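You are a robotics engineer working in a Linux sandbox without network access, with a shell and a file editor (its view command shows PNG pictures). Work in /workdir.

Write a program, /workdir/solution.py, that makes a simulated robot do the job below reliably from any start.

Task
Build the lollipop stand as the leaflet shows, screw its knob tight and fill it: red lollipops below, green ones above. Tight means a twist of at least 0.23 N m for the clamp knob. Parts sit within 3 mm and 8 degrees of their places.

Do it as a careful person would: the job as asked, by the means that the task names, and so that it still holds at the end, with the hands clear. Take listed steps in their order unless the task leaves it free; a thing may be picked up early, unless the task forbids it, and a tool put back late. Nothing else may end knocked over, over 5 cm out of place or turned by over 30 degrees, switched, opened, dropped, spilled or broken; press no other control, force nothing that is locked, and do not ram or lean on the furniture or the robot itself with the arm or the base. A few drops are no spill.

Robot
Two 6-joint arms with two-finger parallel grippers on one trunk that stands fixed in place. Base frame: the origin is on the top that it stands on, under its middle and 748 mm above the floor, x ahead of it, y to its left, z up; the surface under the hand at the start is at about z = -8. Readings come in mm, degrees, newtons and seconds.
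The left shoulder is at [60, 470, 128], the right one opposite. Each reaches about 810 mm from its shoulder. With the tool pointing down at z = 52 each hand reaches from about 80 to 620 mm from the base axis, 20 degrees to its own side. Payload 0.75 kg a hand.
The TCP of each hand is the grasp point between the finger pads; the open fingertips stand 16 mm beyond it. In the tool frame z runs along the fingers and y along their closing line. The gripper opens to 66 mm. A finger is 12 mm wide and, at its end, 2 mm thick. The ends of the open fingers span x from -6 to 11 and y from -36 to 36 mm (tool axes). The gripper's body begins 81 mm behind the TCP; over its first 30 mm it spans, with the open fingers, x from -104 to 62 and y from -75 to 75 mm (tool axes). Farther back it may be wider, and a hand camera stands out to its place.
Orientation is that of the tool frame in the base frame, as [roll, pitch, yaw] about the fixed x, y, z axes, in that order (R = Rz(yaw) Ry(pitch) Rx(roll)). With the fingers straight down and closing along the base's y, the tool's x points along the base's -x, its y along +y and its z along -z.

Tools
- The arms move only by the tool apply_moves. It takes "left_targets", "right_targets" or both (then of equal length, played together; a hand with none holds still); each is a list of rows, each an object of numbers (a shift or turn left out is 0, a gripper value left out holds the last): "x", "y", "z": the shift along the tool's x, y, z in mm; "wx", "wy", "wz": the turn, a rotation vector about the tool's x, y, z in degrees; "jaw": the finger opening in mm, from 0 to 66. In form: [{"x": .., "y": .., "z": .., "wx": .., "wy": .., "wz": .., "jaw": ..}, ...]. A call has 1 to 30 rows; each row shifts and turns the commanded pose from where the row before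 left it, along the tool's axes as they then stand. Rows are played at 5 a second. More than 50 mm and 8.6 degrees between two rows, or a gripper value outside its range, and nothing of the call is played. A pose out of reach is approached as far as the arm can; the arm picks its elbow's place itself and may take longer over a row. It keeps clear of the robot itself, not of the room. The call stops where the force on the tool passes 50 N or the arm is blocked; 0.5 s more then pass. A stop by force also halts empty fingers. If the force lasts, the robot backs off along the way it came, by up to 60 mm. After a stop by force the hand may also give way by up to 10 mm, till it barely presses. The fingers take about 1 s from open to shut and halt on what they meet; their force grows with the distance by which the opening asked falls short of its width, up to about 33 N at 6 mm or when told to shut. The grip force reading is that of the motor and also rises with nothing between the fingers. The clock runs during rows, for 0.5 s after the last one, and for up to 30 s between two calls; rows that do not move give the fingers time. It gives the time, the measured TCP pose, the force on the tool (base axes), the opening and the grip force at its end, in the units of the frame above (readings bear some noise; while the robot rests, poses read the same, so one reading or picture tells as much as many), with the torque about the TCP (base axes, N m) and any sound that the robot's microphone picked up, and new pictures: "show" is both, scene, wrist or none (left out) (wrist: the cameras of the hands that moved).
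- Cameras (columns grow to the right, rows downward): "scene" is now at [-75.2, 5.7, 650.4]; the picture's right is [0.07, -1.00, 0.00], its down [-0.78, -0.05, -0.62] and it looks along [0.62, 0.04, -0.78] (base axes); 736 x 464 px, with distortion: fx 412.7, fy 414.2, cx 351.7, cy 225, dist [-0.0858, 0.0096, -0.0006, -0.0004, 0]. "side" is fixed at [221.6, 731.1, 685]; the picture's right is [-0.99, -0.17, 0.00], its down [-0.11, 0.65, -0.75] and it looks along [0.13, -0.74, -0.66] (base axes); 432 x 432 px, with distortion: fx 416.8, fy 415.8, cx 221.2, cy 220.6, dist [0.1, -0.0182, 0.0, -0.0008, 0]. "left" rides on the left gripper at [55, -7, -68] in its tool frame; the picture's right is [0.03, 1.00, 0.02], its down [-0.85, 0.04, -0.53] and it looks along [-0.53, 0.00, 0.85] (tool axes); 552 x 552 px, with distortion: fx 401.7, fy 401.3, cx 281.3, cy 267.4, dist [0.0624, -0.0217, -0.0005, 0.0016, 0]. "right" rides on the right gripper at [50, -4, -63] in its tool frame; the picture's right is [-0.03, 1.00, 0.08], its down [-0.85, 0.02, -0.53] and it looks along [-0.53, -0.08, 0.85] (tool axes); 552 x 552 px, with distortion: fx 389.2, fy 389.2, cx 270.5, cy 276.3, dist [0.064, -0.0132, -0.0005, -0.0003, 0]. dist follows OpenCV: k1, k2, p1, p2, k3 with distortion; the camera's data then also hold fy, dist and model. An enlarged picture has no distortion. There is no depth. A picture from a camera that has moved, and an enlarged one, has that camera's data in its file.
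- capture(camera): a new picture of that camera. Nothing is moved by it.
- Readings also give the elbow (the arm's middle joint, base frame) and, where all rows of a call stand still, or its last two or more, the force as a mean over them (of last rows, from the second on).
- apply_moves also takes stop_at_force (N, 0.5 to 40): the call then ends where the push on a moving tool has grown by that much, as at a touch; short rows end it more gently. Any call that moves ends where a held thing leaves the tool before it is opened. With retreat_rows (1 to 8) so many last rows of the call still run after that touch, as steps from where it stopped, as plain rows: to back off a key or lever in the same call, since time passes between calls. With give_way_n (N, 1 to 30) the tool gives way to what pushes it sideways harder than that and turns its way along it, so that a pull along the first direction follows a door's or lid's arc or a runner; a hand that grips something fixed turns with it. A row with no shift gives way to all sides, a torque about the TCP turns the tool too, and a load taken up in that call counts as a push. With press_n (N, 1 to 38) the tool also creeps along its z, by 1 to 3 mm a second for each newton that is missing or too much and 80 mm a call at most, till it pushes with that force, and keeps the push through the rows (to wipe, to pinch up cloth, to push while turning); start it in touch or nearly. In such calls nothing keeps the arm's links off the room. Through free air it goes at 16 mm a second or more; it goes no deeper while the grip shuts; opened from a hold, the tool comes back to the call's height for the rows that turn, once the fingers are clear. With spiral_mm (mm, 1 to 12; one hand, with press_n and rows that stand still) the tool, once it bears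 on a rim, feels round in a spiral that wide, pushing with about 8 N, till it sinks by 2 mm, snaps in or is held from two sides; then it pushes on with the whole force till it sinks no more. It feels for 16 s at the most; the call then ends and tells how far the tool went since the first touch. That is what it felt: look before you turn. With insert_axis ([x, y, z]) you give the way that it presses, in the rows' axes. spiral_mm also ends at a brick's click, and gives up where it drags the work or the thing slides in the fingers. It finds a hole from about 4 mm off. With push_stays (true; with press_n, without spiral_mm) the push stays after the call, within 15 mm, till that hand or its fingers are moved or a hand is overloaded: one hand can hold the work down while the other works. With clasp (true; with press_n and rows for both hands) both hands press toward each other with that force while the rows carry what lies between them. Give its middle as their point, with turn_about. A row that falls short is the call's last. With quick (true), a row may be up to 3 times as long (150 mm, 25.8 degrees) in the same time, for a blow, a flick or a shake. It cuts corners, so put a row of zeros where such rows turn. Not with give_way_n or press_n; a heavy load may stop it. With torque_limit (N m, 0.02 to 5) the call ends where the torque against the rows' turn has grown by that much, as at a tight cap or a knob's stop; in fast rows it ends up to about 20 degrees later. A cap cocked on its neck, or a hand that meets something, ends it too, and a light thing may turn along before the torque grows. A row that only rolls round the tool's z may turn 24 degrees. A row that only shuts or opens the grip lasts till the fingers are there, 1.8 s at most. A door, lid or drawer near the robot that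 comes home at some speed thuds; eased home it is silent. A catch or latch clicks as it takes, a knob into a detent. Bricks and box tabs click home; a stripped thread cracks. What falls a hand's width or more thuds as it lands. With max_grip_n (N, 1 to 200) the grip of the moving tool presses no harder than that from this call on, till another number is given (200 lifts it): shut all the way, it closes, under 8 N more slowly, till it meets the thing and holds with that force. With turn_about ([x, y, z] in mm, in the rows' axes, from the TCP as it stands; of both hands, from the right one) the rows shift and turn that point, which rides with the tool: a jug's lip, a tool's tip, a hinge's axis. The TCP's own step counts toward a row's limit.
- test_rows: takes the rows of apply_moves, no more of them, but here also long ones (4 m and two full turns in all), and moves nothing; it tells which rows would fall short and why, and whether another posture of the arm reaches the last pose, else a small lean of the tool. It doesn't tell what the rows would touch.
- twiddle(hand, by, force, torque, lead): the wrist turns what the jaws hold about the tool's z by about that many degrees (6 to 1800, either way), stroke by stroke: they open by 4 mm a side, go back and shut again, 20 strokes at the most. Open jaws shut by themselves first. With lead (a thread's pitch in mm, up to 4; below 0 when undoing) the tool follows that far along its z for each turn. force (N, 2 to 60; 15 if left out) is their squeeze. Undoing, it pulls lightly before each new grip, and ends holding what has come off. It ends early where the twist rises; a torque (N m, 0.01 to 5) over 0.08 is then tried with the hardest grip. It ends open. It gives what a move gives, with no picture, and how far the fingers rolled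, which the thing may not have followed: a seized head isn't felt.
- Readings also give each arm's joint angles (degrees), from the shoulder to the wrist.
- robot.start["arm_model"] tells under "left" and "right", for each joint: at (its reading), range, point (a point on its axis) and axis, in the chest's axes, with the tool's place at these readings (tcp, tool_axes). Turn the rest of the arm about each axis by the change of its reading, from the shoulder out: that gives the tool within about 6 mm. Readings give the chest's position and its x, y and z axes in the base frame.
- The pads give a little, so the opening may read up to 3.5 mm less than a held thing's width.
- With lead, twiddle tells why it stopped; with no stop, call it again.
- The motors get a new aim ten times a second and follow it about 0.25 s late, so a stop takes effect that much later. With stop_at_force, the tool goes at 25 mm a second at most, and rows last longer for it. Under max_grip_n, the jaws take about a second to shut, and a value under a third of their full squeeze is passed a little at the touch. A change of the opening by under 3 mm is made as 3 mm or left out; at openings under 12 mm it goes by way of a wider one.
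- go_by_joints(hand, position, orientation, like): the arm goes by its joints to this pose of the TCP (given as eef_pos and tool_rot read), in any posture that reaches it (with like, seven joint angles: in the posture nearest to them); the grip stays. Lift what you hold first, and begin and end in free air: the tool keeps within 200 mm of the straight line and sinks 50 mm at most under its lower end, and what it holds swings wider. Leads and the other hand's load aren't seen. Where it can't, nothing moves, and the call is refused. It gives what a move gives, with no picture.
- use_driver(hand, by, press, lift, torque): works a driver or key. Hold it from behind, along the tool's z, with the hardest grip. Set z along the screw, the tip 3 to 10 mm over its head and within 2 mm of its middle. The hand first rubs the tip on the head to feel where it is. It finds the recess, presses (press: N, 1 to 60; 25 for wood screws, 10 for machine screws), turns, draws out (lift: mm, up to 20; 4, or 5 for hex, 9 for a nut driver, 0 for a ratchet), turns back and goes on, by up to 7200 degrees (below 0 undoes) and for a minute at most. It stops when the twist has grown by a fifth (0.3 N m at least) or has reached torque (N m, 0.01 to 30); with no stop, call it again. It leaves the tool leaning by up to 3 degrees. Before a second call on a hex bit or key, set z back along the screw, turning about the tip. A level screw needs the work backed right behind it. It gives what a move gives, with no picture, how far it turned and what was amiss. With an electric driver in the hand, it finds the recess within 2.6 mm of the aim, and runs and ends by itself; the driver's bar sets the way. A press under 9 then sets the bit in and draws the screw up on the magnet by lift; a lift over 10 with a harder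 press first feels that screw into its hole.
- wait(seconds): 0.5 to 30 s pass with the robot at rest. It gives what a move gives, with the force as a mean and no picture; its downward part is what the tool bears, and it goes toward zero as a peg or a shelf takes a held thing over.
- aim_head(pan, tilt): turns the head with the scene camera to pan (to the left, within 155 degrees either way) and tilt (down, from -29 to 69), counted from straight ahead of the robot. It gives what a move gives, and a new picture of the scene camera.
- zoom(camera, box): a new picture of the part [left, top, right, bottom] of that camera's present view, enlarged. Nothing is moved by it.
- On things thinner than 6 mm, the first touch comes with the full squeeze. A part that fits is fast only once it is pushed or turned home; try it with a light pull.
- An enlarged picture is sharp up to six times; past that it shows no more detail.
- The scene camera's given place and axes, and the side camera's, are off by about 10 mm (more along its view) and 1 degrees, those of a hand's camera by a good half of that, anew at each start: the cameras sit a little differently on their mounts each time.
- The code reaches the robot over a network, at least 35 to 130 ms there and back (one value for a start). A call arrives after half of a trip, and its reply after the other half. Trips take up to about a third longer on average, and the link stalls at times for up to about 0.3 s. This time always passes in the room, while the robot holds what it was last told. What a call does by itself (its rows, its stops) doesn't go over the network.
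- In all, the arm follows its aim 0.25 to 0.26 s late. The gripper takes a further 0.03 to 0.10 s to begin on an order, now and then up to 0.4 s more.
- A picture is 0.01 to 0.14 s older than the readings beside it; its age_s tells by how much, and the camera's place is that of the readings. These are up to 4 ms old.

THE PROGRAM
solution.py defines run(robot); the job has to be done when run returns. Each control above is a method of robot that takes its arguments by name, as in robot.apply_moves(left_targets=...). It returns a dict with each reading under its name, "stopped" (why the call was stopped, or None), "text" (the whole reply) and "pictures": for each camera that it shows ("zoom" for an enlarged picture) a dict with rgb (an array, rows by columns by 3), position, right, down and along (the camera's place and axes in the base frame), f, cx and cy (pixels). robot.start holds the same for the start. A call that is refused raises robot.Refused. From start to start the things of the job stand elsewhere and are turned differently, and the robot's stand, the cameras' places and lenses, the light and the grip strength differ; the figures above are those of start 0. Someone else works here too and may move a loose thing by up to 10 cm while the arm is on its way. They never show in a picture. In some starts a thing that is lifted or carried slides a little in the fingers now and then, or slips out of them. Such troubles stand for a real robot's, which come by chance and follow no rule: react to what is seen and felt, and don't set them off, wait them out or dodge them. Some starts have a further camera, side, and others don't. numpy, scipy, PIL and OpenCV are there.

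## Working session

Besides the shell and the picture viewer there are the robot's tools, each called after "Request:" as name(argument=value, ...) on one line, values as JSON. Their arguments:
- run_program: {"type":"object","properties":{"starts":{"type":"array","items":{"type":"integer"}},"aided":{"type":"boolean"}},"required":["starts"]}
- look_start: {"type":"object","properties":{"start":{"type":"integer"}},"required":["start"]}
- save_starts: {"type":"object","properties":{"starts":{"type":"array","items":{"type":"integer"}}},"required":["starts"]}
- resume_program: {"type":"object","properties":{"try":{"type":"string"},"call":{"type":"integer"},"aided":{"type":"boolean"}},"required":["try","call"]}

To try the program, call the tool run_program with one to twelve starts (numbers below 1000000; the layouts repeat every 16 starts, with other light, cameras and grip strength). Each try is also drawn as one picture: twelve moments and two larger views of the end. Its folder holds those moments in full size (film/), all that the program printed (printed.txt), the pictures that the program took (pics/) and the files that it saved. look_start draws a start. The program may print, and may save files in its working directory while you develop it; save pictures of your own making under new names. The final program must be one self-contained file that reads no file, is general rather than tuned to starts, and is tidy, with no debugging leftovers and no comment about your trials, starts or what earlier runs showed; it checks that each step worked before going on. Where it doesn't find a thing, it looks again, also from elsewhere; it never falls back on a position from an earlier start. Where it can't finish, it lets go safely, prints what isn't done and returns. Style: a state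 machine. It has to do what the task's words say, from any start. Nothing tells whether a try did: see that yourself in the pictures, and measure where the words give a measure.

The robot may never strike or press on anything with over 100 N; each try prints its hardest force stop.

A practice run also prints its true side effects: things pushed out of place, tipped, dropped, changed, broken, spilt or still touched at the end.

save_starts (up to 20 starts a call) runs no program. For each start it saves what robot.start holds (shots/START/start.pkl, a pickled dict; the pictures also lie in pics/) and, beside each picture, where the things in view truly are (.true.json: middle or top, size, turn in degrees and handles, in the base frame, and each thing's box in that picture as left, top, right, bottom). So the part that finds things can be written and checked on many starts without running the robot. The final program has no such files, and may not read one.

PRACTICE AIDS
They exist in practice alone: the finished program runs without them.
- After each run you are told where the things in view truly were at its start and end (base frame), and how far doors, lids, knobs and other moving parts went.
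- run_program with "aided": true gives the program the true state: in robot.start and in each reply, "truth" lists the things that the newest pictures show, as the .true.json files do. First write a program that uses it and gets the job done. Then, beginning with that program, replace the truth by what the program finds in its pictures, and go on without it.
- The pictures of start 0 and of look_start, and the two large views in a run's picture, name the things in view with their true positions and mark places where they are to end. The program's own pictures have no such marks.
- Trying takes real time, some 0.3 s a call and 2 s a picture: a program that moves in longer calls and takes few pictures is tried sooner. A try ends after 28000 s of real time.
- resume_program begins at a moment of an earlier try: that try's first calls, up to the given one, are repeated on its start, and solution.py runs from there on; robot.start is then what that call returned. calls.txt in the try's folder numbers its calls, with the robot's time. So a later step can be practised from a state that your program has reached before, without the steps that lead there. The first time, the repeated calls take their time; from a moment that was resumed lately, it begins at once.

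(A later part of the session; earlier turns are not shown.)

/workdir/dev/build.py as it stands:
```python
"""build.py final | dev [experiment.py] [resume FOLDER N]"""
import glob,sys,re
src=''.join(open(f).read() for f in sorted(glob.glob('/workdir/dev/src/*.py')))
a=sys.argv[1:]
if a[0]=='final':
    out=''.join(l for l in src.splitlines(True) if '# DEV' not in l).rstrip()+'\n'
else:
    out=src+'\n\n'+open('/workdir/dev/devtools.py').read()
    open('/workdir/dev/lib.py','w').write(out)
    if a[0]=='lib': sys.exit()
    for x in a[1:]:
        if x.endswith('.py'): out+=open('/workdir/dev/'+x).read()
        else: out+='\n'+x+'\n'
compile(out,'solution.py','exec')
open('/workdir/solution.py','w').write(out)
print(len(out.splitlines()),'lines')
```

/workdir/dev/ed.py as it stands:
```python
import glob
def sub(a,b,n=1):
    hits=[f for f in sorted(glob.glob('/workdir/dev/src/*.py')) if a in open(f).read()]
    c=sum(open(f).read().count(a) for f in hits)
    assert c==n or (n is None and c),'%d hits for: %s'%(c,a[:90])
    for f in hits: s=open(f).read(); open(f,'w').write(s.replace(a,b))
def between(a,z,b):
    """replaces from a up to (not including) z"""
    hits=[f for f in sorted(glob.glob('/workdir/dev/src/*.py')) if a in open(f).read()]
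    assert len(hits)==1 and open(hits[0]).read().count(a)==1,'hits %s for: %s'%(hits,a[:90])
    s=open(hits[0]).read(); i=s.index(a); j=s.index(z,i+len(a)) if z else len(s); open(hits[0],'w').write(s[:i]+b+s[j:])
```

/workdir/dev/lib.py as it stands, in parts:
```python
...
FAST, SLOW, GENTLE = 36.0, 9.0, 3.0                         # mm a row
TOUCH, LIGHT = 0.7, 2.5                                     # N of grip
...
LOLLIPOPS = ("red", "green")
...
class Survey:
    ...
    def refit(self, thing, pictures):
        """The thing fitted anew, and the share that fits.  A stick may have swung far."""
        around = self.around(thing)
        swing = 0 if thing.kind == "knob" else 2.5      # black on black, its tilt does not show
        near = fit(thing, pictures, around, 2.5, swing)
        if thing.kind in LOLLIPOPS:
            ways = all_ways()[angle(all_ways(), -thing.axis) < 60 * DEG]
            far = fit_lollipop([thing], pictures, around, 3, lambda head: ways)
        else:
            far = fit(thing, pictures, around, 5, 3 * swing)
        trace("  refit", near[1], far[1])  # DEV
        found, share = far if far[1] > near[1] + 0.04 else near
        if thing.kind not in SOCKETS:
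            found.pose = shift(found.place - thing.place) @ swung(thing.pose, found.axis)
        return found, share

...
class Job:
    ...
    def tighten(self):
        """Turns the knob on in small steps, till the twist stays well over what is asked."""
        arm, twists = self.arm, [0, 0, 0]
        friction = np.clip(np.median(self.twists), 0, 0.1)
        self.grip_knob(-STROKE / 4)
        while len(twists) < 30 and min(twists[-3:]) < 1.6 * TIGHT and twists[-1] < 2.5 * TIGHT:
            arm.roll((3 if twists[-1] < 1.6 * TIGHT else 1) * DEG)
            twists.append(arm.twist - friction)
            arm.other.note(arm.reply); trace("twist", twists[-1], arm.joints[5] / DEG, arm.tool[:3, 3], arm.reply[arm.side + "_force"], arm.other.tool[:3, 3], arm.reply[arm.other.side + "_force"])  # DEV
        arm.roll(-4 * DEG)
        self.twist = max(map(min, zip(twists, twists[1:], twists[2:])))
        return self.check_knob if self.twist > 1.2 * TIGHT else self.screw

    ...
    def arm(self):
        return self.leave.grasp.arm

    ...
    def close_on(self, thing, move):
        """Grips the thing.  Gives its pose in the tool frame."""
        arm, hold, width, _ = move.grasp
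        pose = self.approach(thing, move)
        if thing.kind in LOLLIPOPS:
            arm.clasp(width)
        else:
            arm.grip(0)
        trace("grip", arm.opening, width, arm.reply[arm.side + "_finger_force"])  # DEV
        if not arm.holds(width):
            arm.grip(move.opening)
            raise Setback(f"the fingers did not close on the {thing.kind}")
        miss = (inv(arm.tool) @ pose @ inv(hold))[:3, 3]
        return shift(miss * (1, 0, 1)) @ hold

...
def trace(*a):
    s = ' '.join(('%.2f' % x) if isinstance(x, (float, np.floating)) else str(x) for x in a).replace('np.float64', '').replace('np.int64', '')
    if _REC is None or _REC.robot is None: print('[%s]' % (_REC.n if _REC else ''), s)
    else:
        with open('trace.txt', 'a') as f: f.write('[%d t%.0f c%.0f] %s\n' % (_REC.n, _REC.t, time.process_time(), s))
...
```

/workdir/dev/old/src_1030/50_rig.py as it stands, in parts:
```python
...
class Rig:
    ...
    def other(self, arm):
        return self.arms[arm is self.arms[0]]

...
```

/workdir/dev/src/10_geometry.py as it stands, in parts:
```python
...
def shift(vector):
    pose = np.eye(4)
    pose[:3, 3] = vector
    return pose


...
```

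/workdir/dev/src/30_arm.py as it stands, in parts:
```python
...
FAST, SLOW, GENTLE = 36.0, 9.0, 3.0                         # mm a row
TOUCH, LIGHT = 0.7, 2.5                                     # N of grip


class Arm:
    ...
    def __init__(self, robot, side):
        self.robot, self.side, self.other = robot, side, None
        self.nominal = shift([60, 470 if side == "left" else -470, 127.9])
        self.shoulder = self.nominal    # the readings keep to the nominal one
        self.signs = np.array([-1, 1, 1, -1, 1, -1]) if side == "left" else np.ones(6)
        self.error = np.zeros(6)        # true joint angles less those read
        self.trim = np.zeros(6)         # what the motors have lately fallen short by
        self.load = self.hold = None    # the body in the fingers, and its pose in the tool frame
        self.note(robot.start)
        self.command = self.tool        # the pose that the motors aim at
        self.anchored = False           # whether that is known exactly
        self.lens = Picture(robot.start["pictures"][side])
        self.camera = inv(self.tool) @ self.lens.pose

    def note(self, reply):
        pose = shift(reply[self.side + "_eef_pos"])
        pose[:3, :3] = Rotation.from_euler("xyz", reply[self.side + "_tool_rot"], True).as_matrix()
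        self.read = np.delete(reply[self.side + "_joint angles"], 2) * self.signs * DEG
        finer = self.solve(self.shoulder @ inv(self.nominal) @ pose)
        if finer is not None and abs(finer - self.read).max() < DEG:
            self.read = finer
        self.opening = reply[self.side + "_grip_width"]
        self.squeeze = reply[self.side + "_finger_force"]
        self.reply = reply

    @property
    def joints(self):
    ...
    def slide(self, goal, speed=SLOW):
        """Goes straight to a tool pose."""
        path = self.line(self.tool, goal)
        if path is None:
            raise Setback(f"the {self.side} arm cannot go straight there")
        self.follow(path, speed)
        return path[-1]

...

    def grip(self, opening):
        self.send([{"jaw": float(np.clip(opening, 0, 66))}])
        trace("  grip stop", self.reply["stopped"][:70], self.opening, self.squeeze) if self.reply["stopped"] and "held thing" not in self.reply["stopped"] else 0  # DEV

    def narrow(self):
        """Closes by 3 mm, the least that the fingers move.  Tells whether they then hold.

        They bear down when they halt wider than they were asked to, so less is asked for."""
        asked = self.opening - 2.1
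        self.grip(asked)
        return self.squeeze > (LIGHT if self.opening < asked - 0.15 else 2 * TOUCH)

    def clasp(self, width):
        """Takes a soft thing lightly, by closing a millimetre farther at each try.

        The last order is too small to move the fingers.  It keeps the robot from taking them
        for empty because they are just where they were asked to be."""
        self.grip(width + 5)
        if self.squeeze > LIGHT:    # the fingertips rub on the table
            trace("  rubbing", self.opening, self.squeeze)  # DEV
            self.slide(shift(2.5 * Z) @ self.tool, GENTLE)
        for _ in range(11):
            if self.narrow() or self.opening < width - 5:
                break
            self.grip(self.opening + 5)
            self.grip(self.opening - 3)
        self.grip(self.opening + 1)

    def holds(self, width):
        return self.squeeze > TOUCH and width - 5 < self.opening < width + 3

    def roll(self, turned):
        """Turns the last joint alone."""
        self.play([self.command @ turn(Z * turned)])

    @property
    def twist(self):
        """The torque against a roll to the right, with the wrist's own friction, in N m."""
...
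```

```bash
cd /workdir/dev; cat > e.py <<'E'
from ed import *
sub('''TOUCH, LIGHT = 0.7, 2.5                                     # N of grip
''','''TOUCH, LIGHT = 0.7, 1.75                                    # N of grip
SERVO = 3.0                                                 # N for each mm that the jaws fall short
''')
sub('''        self.note(robot.start)
''','''        self.pinch = None               # the opening that the jaws aim at in a light grip
        self.note(robot.start)
''')
sub('''        self.squeeze = reply[self.side + "_finger_force"]
''','''        self.squeeze = reply[self.side + "_finger_force"]
        if self.pinch:
            self.squeeze = (self.squeeze + SERVO * (self.opening - self.pinch)) / 2
''')
sub('''    def grip(self, opening):
''','''    def grip(self, opening, pinch=None):
        self.pinch = pinch
''')
between('''    def narrow(self):''','''    def holds(''','''    def clasp(self, width):
        """Takes a soft thing lightly and lifts it a little.  Gives the tool's pose at the grip.

        The jaws move by 3 mm at least, so they open between tries that each go a millimetre
        farther.  They are asked to stay wider than they get: if they halt short of the opening
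        asked, the robot bears down, and if they halt just there, it takes them for empty."""
        self.grip(width + 5)
        for _ in range(20):
            gripped = self.tool
            self.grip(self.opening - 2.1, self.opening - 3)
            if self.squeeze > LIGHT:
                self.grip(self.opening + 1, self.pinch)
                trace("  on table", self.opening, self.squeeze)  # DEV
                self.slide(shift(6 * Z) @ gripped, GENTLE)
                trace("  lifted", self.opening, self.squeeze, (self.tool - gripped)[:3, 3])  # DEV
                if self.squeeze > 0.75 * LIGHT:     # or else the fingertips only rubbed the table
                    break
                self.slide(shift(1.5 * Z) @ gripped, GENTLE)
            if self.opening < width - 5:
                break
            self.grip(self.opening + 5)
            self.grip(self.opening - 3)
        return gripped

''')
between('''        if thing.kind in LOLLIPOPS:
            arm.clasp(width)''','''        trace("grip", arm''','''        if thing.kind in LOLLIPOPS:
            gripped = arm.clasp(width)
        else:
            arm.grip(0)
            gripped = arm.tool
''')
sub('miss = (inv(arm.tool) @ pose @ inv(hold))[:3, 3]','miss = (inv(gripped) @ pose @ inv(hold))[:3, 3]')
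sub('arm.other.note(arm.reply); trace("twist"','trace("twist"')
E
python3 e.py; python3 build.py final; awk 'length>100{print FILENAME": "FNR": "$0}' src/*.py | grep -v "# DEV"; python3 -m pyflakes ../solution.py 2>&1 | head; cat src/10_geometry.py
```

```text
2300 lines
src/10_geometry.py: 43:     return nudged(pose, np.r_[0, 0, 0, unit(np.cross(pose[:3, 2], axis)) * angle(pose[:3, 2], axis)])
src/20_shapes.py: 93:     "turning hand": [lathe([(28, 5), (62, 60), (62, 95)], 12), lathe([(85, 85), (128, 110), (128, 250)], 12)],
src/30_arm.py: 188:         path = [self.reach(pose, leeway) for pose in (start, *poses_between(start, goal, 8, 4 * DEG))]
src/45_fit.py: 134:     return any(math.sin(angle(a - place, b - place)) > 0.55 for a, b in itertools.combinations(eyes, 2))
src/50_rig.py: 131:         reply = self.robot.zoom(camera=arm.side if arm else "scene", box=low.tolist() + high.tolist())
src/50_rig.py: 139:         things = [thing for thing in self.things if thing.kind != "headroom" and thing is not subject]
src/70_survey.py: 19: GRID = np.stack(np.meshgrid(np.arange(-60, 740, CELL), np.arange(-640, 640, CELL), [0]), -1)[:, :, 0]
src/70_survey.py: 110:         return [thing for thing in self.rig.things if thing.kind in kinds and thing not in self.stand]
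src/70_survey.py: 123:             found += self.near(Crowd([thing.at(self.stand[0].pose)], POST * Z), [*STACK, *LOLLIPOPS], 15)
src/70_survey.py: 139:         poses = [shift([x, y, self.rig.level]) @ turn(Z * heading * DEG) for x in range(440, 700, 40)
src/70_survey.py: 145:         board, _ = best_fit([board for board, _ in fits[:20]], pictures, nothing, (5, 8, 0), Z, 0.03)
src/70_survey.py: 194:                 if any(norm(np.cross(put(inv(picture.pose), head), bearing)) < HEAD for head in heads):
src/70_survey.py: 223:             if sum(votes) < -0.3 or any(norm(head.place - lollipop.place) < 1.6 * radius for head in heads):
src/70_survey.py: 284:         return [(place, 20, (20, 40)) for place in nooks] + [(place, 70, (45, 88)) for place in plains]
src/70_survey.py: 340:                 _, joints = self.rig.viewpoint(arm, points, (170, 480), (10, 85), eyes, more, thing, 60)
src/70_survey.py: 381:                 pictures = self.views(arm, thing, landmarks(thing), pictures, ball, (35, 85), (), least)
src/70_survey.py: 382:                 alike = [new for new in self.renew_lollipops(pictures, thing.place, 60) if new.kind == thing.kind]
src/70_survey.py: 425:     lighting = np.median(np.log((now.rgb[::8, ::8] + 15.0) / (before.rgb[::8, ::8] + 15.0)), axis=(0, 1))
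src/80_planner.py: 79:         self.grasps = [grasp for grip in GRIPS[thing.kind] for grasp in grasps(thing, grip, rig.arms)]
src/80_planner.py: 93:         strain += 0.5 * sum(norm((tool - old)[:3] / (0.5, 0.5, 0.5, 12)) < 1 for old in self.rig.tried)
src/80_planner.py: 200:         return cheapest(itertools.islice(filter(None, (self.best(grasp, [site]) for site in sites)), 6))
python3.13: No module named pyflakes
# ---------------------------------------------------------------------------- geometry

def unit(vectors):
    return vectors / (norm(vectors, axis=-1, keepdims=True) + 1e-12)


def angle(a, b):
    return np.arccos(np.clip((unit(a) * unit(b)).sum(-1), -1, 1))


def shift(vector):
    pose = np.eye(4)
    pose[:3, 3] = vector
    return pose


def turn(vector):
    pose = np.eye(4)
    pose[:3, :3] = cv2.Rodrigues(np.array(vector, float))[0]
    return pose


def turn_of(pose):
    return Rotation.from_matrix(pose[:3, :3]).as_rotvec()


def put(pose, points):
    return points @ pose[:3, :3].T + pose[:3, 3]


def nudged(pose, step):
    """The pose shifted by step[:3] and turned on the spot by step[3:6], in the base's axes."""
    return shift(pose[:3, 3] + step[:3]) @ turn(step[3:6]) @ shift(-pose[:3, 3]) @ pose


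def pointing(place, axis):
    """A pose at the place with its z along the axis and its y level."""
    return shift(place) @ turn(Z * math.atan2(axis[1], axis[0])) @ turn(Y * angle(axis, Z))


def swung(pose, axis):
    """The pose with its z brought along the axis by the least turn."""
    return nudged(pose, np.r_[0, 0, 0, unit(np.cross(pose[:3, 2], axis)) * angle(pose[:3, 2], axis)])


def best_step(score, spread, rounds=7, count=300):
    """Cross-entropy search round zero.  score(steps, blur) is sharp when blur reaches 0."""
    mean, root = np.zeros(len(spread)), np.eye(len(spread))
    for blur in np.linspace(1, 0, rounds):
        steps = mean + RANDOM.normal(size=(count, len(spread))) @ root.T
        steps[0] = mean
        best = steps[np.argsort(-score(steps * spread, blur))[:count // 12]]
        mean = best.mean(0)
        root = np.linalg.cholesky(np.cov(best.T) + 0.15 * root @ root.T)
    return mean * spread


class Solid:
    """A convex piece.  One with a colour is looked for in pictures; margin is kept free."""

    def __init__(self, corners, colour=None, margin=0.0):
        hull = ConvexHull(corners)
        self.corners, self.colour, self.margin = hull.points[hull.vertices], colour, margin
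        self.faces = np.unique(hull.equations.round(5), axis=0)
        self.middle = self.corners.mean(0)
        self.radius = norm(self.corners - self.middle, axis=1).max()
        marks = []
        for face, side in itertools.product(range(len(hull.simplices) if colour else 0), range(3)):
            other = hull.neighbors[face, side]
            normals = hull.equations[[face, other], :3]
            if other > face and normals[0] @ normals[1] < 0.99999:
                a, b = hull.points[np.delete(hull.simplices[face], side)]
                count = math.ceil(norm(b - a) / max(3, self.radius / 15))
                marks += [[a + (b - a) * (k + 0.5) / count, (b - a) / count, *normals]
                          for k in range(count)]
        self.marks = np.array(marks)

    def outline(self, eye):
        """Points on the edges that show from the eye, with outward normals across the view."""
        points, runs, one, other = self.marks.transpose(1, 0, 2)
        sight = unit(eye - points)
        facing = [(sight * normals).sum(1) > 0 for normals in (one, other)]
        sharp = (one * other).sum(1) < 0.5
        normals = np.cross(runs, sight)
        keep = (facing[0] != facing[1]) | (facing[0] & sharp)
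        keep &= norm(normals, axis=1) > 0.25 * norm(runs, axis=1)
        normals *= np.sign((normals * (points - self.middle)).sum(1, keepdims=True))
        return points[keep], unit(normals[keep]), (facing[0] != facing[1])[keep]

    def hides(self, eye, points, slack):
        """Which of the points lie behind or in the solid, grown by the slack."""
        height = self.faces[:, :3] @ eye + self.faces[:, 3] - slack
        rate = (points - eye) @ self.faces[:, :3].T + 1e-12
        meets = -height / rate
        enters = np.where(rate < 0, meets, 0).max(1, initial=0)
        return enters < np.where(rate > 0, meets, 1).min(1, initial=1)


def box(x, y, z, colour=None, margin=0.0):
    return Solid(list(itertools.product(x, y, z)), colour, margin)


def prism(profile, half, colour=None, margin=0.0):
    """A profile of (x, z) pairs, drawn out by half to either side."""
    return Solid([(x, y, z) for x, z in profile for y in (-half, half)], colour, margin)


def lathe(profile, sides, colour=None, at=(0, 0), margin=0.0):
    """A solid of revolution from (radius, height) pairs; four sides make it square."""
    angles = (np.arange(sides) + 0.5) * 2 * math.pi / sides
    return Solid([(at[0] + r * math.cos(a), at[1] + r * math.sin(a), z)
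                  for r, z in profile for a in angles], colour, margin)


class Body:
    """Solids that move as one, at a pose and enlarged by a scale."""

    def __init__(self, kind, pose, scale=1.0):
        self.kind, self.pose, self.scale, self.solids = kind, pose, scale, SHAPES[kind]

    @property
    def place(self):
        return self.pose[:3, 3]

    @property
    def axis(self):
        return self.pose[:3, 2]

    def at(self, pose, growth=1.0):
        twin = copy.copy(self)
        twin.pose, twin.scale = pose, self.scale * growth
        return twin

    def outward(self, points):
        return put(self.pose, np.asarray(points) * self.scale)

    def inward(self, points):
        return (points - self.place) @ self.pose[:3, :3] / self.scale

    def rim(self, eye):
        """Points on the outlines that the coloured solids have from the eye."""
        return self.outward(np.vstack([solid.outline(self.inward(eye))[0]
                                       for solid in self.solids if solid.colour]))


def joined(bodies):
    """One body made of all, in the frame of the first."""
    whole = copy.copy(bodies[0])
    whole.solids = [Solid(whole.inward(body.outward(solid.corners)), solid.colour)
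                    for body in bodies for solid in body.solids]
    return whole


class Crowd:
    """Bodies frozen where they are, or swept along a vector, for tests of distance and sight."""

    def __init__(self, bodies, sweep=None):
        self.pieces = [(body, solid) for body in bodies for solid in body.solids
                       if solid.colour != "hole"]
        self.corners = [body.outward(solid.corners) for body, solid in self.pieces]
        if sweep is not None:
            self.corners = [np.vstack([corners, corners + sweep]) for corners in self.corners]
        self.margins = np.array([solid.margin for _, solid in self.pieces])
        self.low = np.array([corners.min(0) for corners in self.corners]).reshape(-1, 3)
        self.high = np.array([corners.max(0) for corners in self.corners]).reshape(-1, 3)

    def gap(self, other, enough):
        """The least distance to the other crowd less the margins, up to enough."""
        margins = self.margins[:, None] + other.margins
        apart = np.maximum(self.low[:, None] - other.high, other.low - self.high[:, None])
        bounds = norm(np.maximum(apart, 0), axis=2) - margins
        for i, j in zip(*np.nonzero(bounds < enough)):
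            if bounds[i, j] < enough:
                enough = min(enough, distance(self.corners[i], other.corners[j]) - margins[i, j])
                if enough < -3:
                    break
        return enough

    def hides(self, eye, points, slack=-0.3):
        """Which of the points the eye cannot see."""
        hidden = np.zeros(len(points), bool)
        if not len(points):
            return hidden
        aim = points.mean(0) - eye
        middles = (self.low + self.high) / 2 - eye
        off = norm(middles - np.clip(middles @ aim / (aim @ aim), 0, 1)[:, None] * aim, axis=1)
        reach = norm(points - eye - aim, axis=1).max() + norm(self.high - self.low, axis=1) / 2
        for i in np.nonzero(off < reach + slack)[0]:
            body, solid = self.pieces[i]
            hidden |= solid.hides(body.inward(eye), body.inward(points), slack)
        return hidden


def distance(one, other):
    """The distance between the convex hulls of two sets of corners."""
    system = np.zeros((5, len(one) + len(other)))
    system[:3] = np.vstack([one - one[0], one[0] - other]).T
    system[3, :len(one)] = system[4, len(one):] = 1e4
    return nnls(system, np.array([0, 0, 0, 1e4, 1e4]), maxiter=1000)[1]
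```

```bash
cd /workdir/dev; cat src/40_pictures.py src/45_fit.py
```

```text
# ---------------------------------------------------------------------------- pictures

# hue and its tolerance in degrees, least and most saturation
COLOURS = {"red": (-2, 22, 0.5, 1), "green": (120, 45, 0.42, 1), "blue": (215, 30, 0.45, 1),
           "yellow": (48, 15, 0.6, 1), "wood": (31, 18, 0.2, 0.7), "white": (0, 180, 0, 0.35),
           "metal": (0, 180, 0, 0.6)}


def is_colour(rgb, colour):
    """Which pixels of an image have the colour."""
    hue, tolerance, least, most = COLOURS[colour]
    hsv = cv2.cvtColor(rgb.astype(np.float32) + 3, cv2.COLOR_RGB2HSV)
    return ((abs((hsv[..., 0] - hue + 180) % 360 - 180) <= tolerance)
            & (hsv[..., 1] >= least) & (hsv[..., 1] <= most))


class Picture:
    """An image with its camera's lens and pose."""

    def __init__(self, data, pose=None, screens=(), arm=None):
        self.rgb = cv2.GaussianBlur(np.ascontiguousarray(data["rgb"]), (0, 0), 0.7)
        self.size = np.array(self.rgb.shape[1::-1])
        self.focal = np.array([data["f"], data.get("fy", data["f"])])
        self.centre = np.array([data["cx"], data["cy"]]) - 0.5
        self.bend = np.array(data.get("dist", np.zeros(5)), float)
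        self.screens = Crowd(screens)   # the robot's bodies as they stood in the view
        if pose is None:
            pose = shift(data["position"])
            axes = np.array([data["right"], data["down"], data["along"]]).T
            pose[:3, :3] = Rotation.from_matrix(axes).as_matrix()
        self.pose, self.arm = pose, arm

    @property
    def eye(self):
        return self.pose[:3, 3]

    def distorted(self, flat):
        x, y = flat[..., :1], flat[..., 1:]
        k1, k2, p1, p2, k3 = self.bend
        r = np.minimum(x * x + y * y, 3)
        return (flat * (1 + r * (k1 + r * (k2 + r * k3)) + 2 * (p1 * y + p2 * x))
                + r * np.array([p2, p1]))

    def pixels(self, points, pose=None):
        local = put(inv(self.pose if pose is None else pose), points)
        flat = np.clip(local[..., :2] / np.maximum(local[..., 2:], 1e-3), -4, 4)
        return self.distorted(flat) * self.focal + self.centre

    def bearings(self, pixels):
        """Unit vectors through the pixels, in the camera's axes."""
        bent = (np.asarray(pixels, float) - self.centre) / self.focal
        flat = bent.copy()
        for _ in range(12):
            flat += bent - self.distorted(flat)
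        return unit(np.concatenate([flat, np.ones_like(flat[..., :1])], -1))

    def on_level(self, bearings, height):
        """Where the bearings meet the level plane at that height."""
        rays = bearings @ self.pose[:3, :3].T
        return self.eye + rays * (height - self.eye[2]) / np.minimum(rays[..., 2:], -1e-3)

    def covers(self, points, border=2, pose=None):
        pixels = self.pixels(points, pose)
        return ((pixels >= border) & (pixels <= self.size - 1 - border)).all(-1)

    def shows(self, points, around):
        """Which of the points are in the picture, hidden neither by the robot nor by the crowd."""
        return (self.covers(points) & ~self.screens.hides(self.eye, points, 2)
                & ~around.hides(self.eye, points))

    def colours(self, points):
        """The colours that show at a two-dimensional array of points."""
        return cv2.remap(self.rgb, self.pixels(points).astype(np.float32), None, cv2.INTER_LINEAR,
                         borderMode=cv2.BORDER_REPLICATE).astype(np.float32)


def find_heads(picture, colour, height, tolerance=0.25):
    """Bearings of the round patches that are as large as a lollipop's head at that height."""
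    mask = is_colour(picture.rgb, colour).astype(np.uint8)
    found = []
    for contour in cv2.findContours(mask, cv2.RETR_EXTERNAL, cv2.CHAIN_APPROX_NONE)[0]:
        pixels = contour[:, 0]
        rim = picture.bearings(pixels[((pixels > 0) & (pixels < picture.size - 1)).all(1)])
        while len(rim) >= 14:
            circle = best_circle(picture, rim, height, tolerance)
            if circle is None:
                break
            middle, on_it = circle
            inside = picture.pixels(unit(rim[on_it] * 3 + middle), np.eye(4)).round().astype(int)
            inside = np.clip(inside, 0, picture.size - 1)
            if mask[inside[:, 1], inside[:, 0]].mean() > 0.7:
                found.append(middle)
            rim = rim[~on_it]
    return found


def best_circle(picture, rim, height, tolerance):
    """The middle of the head-sized circle that most of the rim's bearings lie on, and which do."""
    pixel = rim[:, 2].mean() ** 1.5 / picture.focal[0]
    wanted = HEAD / norm(picture.on_level(unit(rim.mean(0)), height) - picture.eye)
    stride = min(len(rim) / 3, 1.6 * wanted / pixel)
    picks = RANDOM.uniform(0, len(rim), 150) + stride * RANDOM.uniform(0.6, 1.2, (3, 150)).cumsum(0)
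    a, b, c = rim[picks.astype(int) % len(rim)]
    middles = unit(np.cross(b - a, c - a))
    middles *= np.sign(middles[:, 2:])
    radii = angle(middles, a)
    slack = max(0.7 * pixel, 0.06 * wanted)
    votes = abs(np.arccos(np.clip(middles @ rim.T, -1, 1)) - radii[:, None]) < slack
    votes[abs((radii + pixel / 2) / wanted - 1) > tolerance] = False
    on_it = votes[votes.sum(1).argmax()]
    for _ in range(3):
        if on_it.sum() < 12:
            return None
        middle = unit(np.linalg.lstsq(rim[on_it], np.ones(on_it.sum()), rcond=None)[0])
        radius = angle(rim[on_it], middle).mean()
        on_it = abs(angle(rim, middle) - radius) < 1.4 * slack
    fits = abs((radius + pixel / 2) / wanted - 1) < tolerance
    return (middle, on_it) if fits and on_it.sum() * pixel > 2.7 * radius else None


# -------------------------------------------------------------- fitting bodies to pictures

Edges = namedtuple("Edges", "points normals offsets worth pixel")


def edges_near(body, picture, reach, around):
    """For each visible point of the body's outline, the picture's best edges within reach."""
    solids = [solid for solid in body.solids if solid.colour]
    outlines = [solid.outline(body.inward(picture.eye)) for solid in solids]
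    points, normals, outer = (np.concatenate(column) for column in zip(*outlines))
    colours = np.repeat([solid.colour for solid in solids], [len(part[0]) for part in outlines])
    points, normals = body.outward(points), normals @ body.pose[:3, :3].T
    keep = picture.shows(points, around) & ~Crowd([body]).hides(picture.eye, points)
    if keep.sum() < 10:
        return None
    points, normals, outer, colours = points[keep], normals[keep], outer[keep], colours[keep]
    pixel = max(norm(points.mean(0) - picture.eye) / picture.focal[0], 0.25)
    count = max(math.ceil(2 * reach / pixel), 2) + 5
    offsets = np.arange(-count, count + 1) * pixel / 2
    rgb = picture.colours(points[:, None] + offsets[:, None] * normals[:, None])
    change = np.log(rgb[:, 4:] + 15) - np.log(rgb[:, :-4] + 15)
    strength = norm(change, axis=2)
    peaks = (strength[:, 3:-3] > strength[:, 2:-4]) & (strength[:, 3:-3] >= strength[:, 4:-2])
    worth = peaks * (1 - np.exp(-(strength[:, 3:-3] / 0.16) ** 1.5))
    for colour in set(colours):
        rows = colours == colour
        if colour in ("hole", "black"):
            fitting = (change[rows, 3:-3].sum(2) > 0) | ~outer[rows, None]
        else:
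            fitting = is_colour(rgb[rows, :-10], colour)
        worth[rows] *= np.where(fitting, 1, 0.2)
    best = np.argsort(-worth, axis=1)[:, :5]
    return Edges(points, normals, offsets[best + 5], np.take_along_axis(worth, best, 1),
                 np.full(len(points), pixel))


def fit(body, pictures, around, slide, swing, grow=0.0):
    """The body moved to where its outline lies on the pictures' edges, and the share that does.

    slide and swing are the expected errors along and about the base's axes, in mm and degrees;
    grow is that of the scale.  The crowd around may hide parts of the body."""
    spread = np.r_[slide * np.ones(3), swing * np.ones(3) * DEG, grow]
    size = max(norm(solid.corners, axis=1).max() for solid in body.solids) * body.scale
    gone, share = np.zeros(7), 0.0
    for part in (1, 0.25):
        reach = min(2.2 * part * (spread[:3].max() + spread[3:].max() * size) + 1, 60)
        found = [edges_near(body, picture, reach, around) for picture in pictures]
        if not any(found):
            return body, 0.0
        points, normals, offsets, worth, pixel = map(np.concatenate, zip(*filter(None, found)))
        levers = points - body.place
        slopes = np.c_[normals, np.cross(levers, normals), (levers * normals).sum(1)]
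        sharp = (0.45 + 0.6 * pixel)[:, None]

        def support(steps, blur):
            misses = offsets - (steps @ slopes.T)[..., None]
            return worth / (1 + (misses / (sharp + blur * reach / 6)) ** 2) ** 2

        def score(steps, blur):
            unlikely = (((steps + gone) / (spread + 1e-9)) ** 2).sum(-1)
            return support(steps, blur).max(-1).mean(-1) - 0.002 * unlikely

        step = best_step(score, spread, 6, 150) if part == 1 else np.zeros(7)
        for _ in range(6):
            weights = support(step, 0) / sharp ** 2 / 4
            scaled = slopes * spread
            stiffness = scaled.T @ (scaled * weights.sum(1, keepdims=True)) + np.eye(7)
            pull = scaled.T @ (weights * offsets).sum(1) - gone / (spread + 1e-9)
            step = spread * np.linalg.solve(stiffness, pull)
        share = support(step, 0).max(-1).mean()
        gone = gone + step
        body = body.at(nudged(body.pose, step), 1 + step[6])
    return body, share


def best_fit(bodies, *arguments):
    return max((fit(body, *arguments) for body in bodies), key=lambda result: result[1])


def centred(pictures, body, around, slide, swing=0):
    """Those pictures that show the body, each with its camera shifted to see it just there."""
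    kept = []
    for picture in pictures:
        found, share = fit(body, [picture], around, slide, swing)
        trace("  centred", found.place - body.place, share) if VERBOSE else 0  # DEV
        if share > 0.33:
            kept.append(copy.copy(picture))
            kept[-1].pose = shift(body.place - found.place) @ picture.pose
    return kept


def head_votes(colour, radius, places, picture, around=None, known=None):
    """For each place, how much the picture looks like a lollipop's head there, from -1 to 1.

    What the crowd around hides does not count, nor what is in line with the known things."""
    sight = unit(places - picture.eye)[:, None]
    across = unit(np.cross(sight, picture.pose[:3, 1]))
    turns = np.arange(0, 360, 30)[:, None] * DEG
    ring = radius * (across * np.cos(turns) + np.cross(sight, across) * np.sin(turns))
    points = places[:, None] + 0.72 * ring
    inner, outer = picture.colours(points), picture.colours(points + 0.56 * ring)
    contrast = np.tanh(norm(np.log((inner + 15) / (outer + 15)), axis=2) / 0.4)
    votes = np.where(is_colour(inner, colour), contrast, -1) * picture.covers(points)
    if around:
        points = (points - 0.7 * radius * sight).reshape(-1, 3)
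        counts = picture.shows(points, around) & ~known.hides(picture.eye, 2 * points - picture.eye)
        votes *= counts.reshape(votes.shape)
    return votes.mean(1)


def crossed_heads(colour, scale, layers, pictures, things):
    """New heads among the things, at those places of the layers where two views agree on one."""
    hopes = [sum(np.maximum(head_votes(colour, HEAD * scale, layer, picture), -0.2)
                 for picture in pictures) for layer in layers]
    places = np.vstack(layers)[np.argsort(-np.concatenate(hopes))[:1200]]
    around = Crowd(things)
    known = [thing for thing in things if thing.solids[0].colour == colour]
    for _ in range(6):
        votes = np.array([head_votes(colour, HEAD * scale, places, picture, around, Crowd(known))
                          for picture in pictures])
        for other in known:
            votes *= norm(places - other.place, axis=1) > 1.5 * HEAD
        best = np.argmax(votes.sum(0) - places[:, 2] / 200)
        trace("  head", colour, places[best], votes[:, best]) if votes[:, best].sum() > 0.4 else 0  # DEV
        if votes[:, best].sum() < 0.85:
            return
        known.append(Body(colour + " head", shift(places[best]), scale))
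        eyes = [picture.eye for picture, vote in zip(pictures, votes[:, best]) if vote > 0.3]
        if views_cross(eyes, places[best]) and has_room(known[-1], around, 0.6):
            yield known[-1]


def views_cross(eyes, place):
    return any(math.sin(angle(a - place, b - place)) > 0.55 for a, b in itertools.combinations(eyes, 2))


def has_room(body, around, size):
    """Whether the body, shrunk to that size, keeps out of the crowd."""
    return Crowd([body.at(body.pose, size)]).gap(around, 1) > 0.01


def stick_support(lollipop, picture, ways, around):
    """For each way from the head, how much the picture looks like a wrapper and a stick there."""
    stations = np.r_[16, 19, np.linspace(25, STICK - 2, 10), STICK + 4] * lollipop.scale
    points = lollipop.place + ways[:, None] * stations[:, None]
    across = unit(np.cross(ways, lollipop.place - picture.eye))[:, None]
    middle, left, right = (picture.colours(points + side * across) for side in (0, -3.6, 3.6))
    contrast = np.log((middle + 15) / (left + 15)) * np.log((middle + 15) / (right + 15))
    support = np.tanh(np.sqrt(np.maximum(contrast.sum(2), 0)) / 0.2) * is_colour(middle, "white")
    support[:, :2] = is_colour(middle[:, :2], lollipop.kind)
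    head = Crowd([Body(lollipop.kind + " head", lollipop.pose, lollipop.scale)])
    points = points.reshape(-1, 3)
    seen = picture.shows(points, around) & ~head.hides(picture.eye, 2 * points - picture.eye, 1)
    return ((support - 0.3) * seen.reshape(support.shape)) @ np.r_[1.5, 1.5, [1] * 10, -1]


def fit_lollipop(guesses, pictures, around, slide, ways):
    """A lollipop's pose from guesses at its head and the ways in which its stick may point."""
    kind, scale = guesses[0].kind, guesses[0].scale
    heads = [Body(kind + " head", guess.pose, scale) for guess in guesses]
    lollipop = Body(kind, best_fit(heads, pictures, around, slide, 0)[0].pose, scale)
    ways = ways(lollipop.place)
    support = sum(stick_support(lollipop, picture, ways, around) for picture in pictures)
    trials = []
    for _ in range(3):
        way = ways[support.argmax()]
        trials.append(lollipop.at(pointing(lollipop.place, -way)))
        support[angle(ways, way) < 8 * DEG] = -math.inf
    lollipop, share = best_fit(trials, pictures, around, np.minimum(slide, 0.7), 2)
    return lollipop.at(pointing(lollipop.place, lollipop.axis)), share


@functools.cache
def all_ways(count=6000):
    """Unit vectors spread evenly over the sphere."""
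    heights, turns = np.linspace(-1, 1, count), np.arange(count) * math.pi * (3 - math.sqrt(5))
    return np.c_[np.sqrt(1 - heights ** 2)[:, None] * np.c_[np.cos(turns), np.sin(turns)], heights]
```

```bash
cd /workdir/dev; wc -l src/*.py; awk 'length>100{print FILENAME": "FNR": "$0}' src/*.py | grep -v "# DEV"; ls ../runs | tail -5; cat build.py
```

```text
    29 src/00_head.py
   201 src/10_geometry.py
    99 src/20_shapes.py
   279 src/30_arm.py
   120 src/40_pictures.py
   179 src/45_fit.py
   160 src/50_rig.py
   137 src/60_calibration.py
   428 src/70_survey.py
   222 src/80_planner.py
   488 src/90_job.py
  2342 total
src/10_geometry.py: 43:     return nudged(pose, np.r_[0, 0, 0, unit(np.cross(pose[:3, 2], axis)) * angle(pose[:3, 2], axis)])
src/20_shapes.py: 93:     "turning hand": [lathe([(28, 5), (62, 60), (62, 95)], 12), lathe([(85, 85), (128, 110), (128, 250)], 12)],
src/30_arm.py: 188:         path = [self.reach(pose, leeway) for pose in (start, *poses_between(start, goal, 8, 4 * DEG))]
src/45_fit.py: 134:     return any(math.sin(angle(a - place, b - place)) > 0.55 for a, b in itertools.combinations(eyes, 2))
src/50_rig.py: 131:         reply = self.robot.zoom(camera=arm.side if arm else "scene", box=low.tolist() + high.tolist())
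src/50_rig.py: 139:         things = [thing for thing in self.things if thing.kind != "headroom" and thing is not subject]
src/70_survey.py: 19: GRID = np.stack(np.meshgrid(np.arange(-60, 740, CELL), np.arange(-640, 640, CELL), [0]), -1)[:, :, 0]
src/70_survey.py: 110:         return [thing for thing in self.rig.things if thing.kind in kinds and thing not in self.stand]
src/70_survey.py: 123:             found += self.near(Crowd([thing.at(self.stand[0].pose)], POST * Z), [*STACK, *LOLLIPOPS], 15)
src/70_survey.py: 139:         poses = [shift([x, y, self.rig.level]) @ turn(Z * heading * DEG) for x in range(440, 700, 40)
src/70_survey.py: 145:         board, _ = best_fit([board for board, _ in fits[:20]], pictures, nothing, (5, 8, 0), Z, 0.03)
src/70_survey.py: 194:                 if any(norm(np.cross(put(inv(picture.pose), head), bearing)) < HEAD for head in heads):
src/70_survey.py: 223:             if sum(votes) < -0.3 or any(norm(head.place - lollipop.place) < 1.6 * radius for head in heads):
src/70_survey.py: 284:         return [(place, 20, (20, 40)) for place in nooks] + [(place, 70, (45, 88)) for place in plains]
src/70_survey.py: 340:                 _, joints = self.rig.viewpoint(arm, points, (170, 480), (10, 85), eyes, more, thing, 60)
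src/70_survey.py: 381:                 pictures = self.views(arm, thing, landmarks(thing), pictures, ball, (35, 85), (), least)
src/70_survey.py: 382:                 alike = [new for new in self.renew_lollipops(pictures, thing.place, 60) if new.kind == thing.kind]
src/70_survey.py: 425:     lighting = np.median(np.log((now.rgb[::8, ::8] + 15.0) / (before.rgb[::8, ::8] + 15.0)), axis=(0, 1))
src/80_planner.py: 79:         self.grasps = [grasp for grip in GRIPS[thing.kind] for grasp in grasps(thing, grip, rig.arms)]
src/80_planner.py: 93:         strain += 0.5 * sum(norm((tool - old)[:3] / (0.5, 0.5, 0.5, 12)) < 1 for old in self.rig.tried)
src/80_planner.py: 200:         return cheapest(itertools.islice(filter(None, (self.best(grasp, [site]) for site in sites)), 6))
069_start119
070_start179
071_start119
072_start119
073_start119
"""build.py final | dev [experiment.py] [resume FOLDER N]"""
import glob,sys,re
src=''.join(open(f).read() for f in sorted(glob.glob('/workdir/dev/src/*.py')))
a=sys.argv[1:]
if a[0]=='final':
    out=''.join(l for l in src.splitlines(True) if '# DEV' not in l).rstrip()+'\n'
else:
    out=src+'\n\n'+open('/workdir/dev/devtools.py').read()
    open('/workdir/dev/lib.py','w').write(out)
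    if a[0]=='lib': sys.exit()
    for x in a[1:]:
        if x.endswith('.py'): out+=open('/workdir/dev/'+x).read()
        else: out+='\n'+x+'\n'
compile(out,'solution.py','exec')
open('/workdir/solution.py','w').write(out)
print(len(out.splitlines()),'lines')
```

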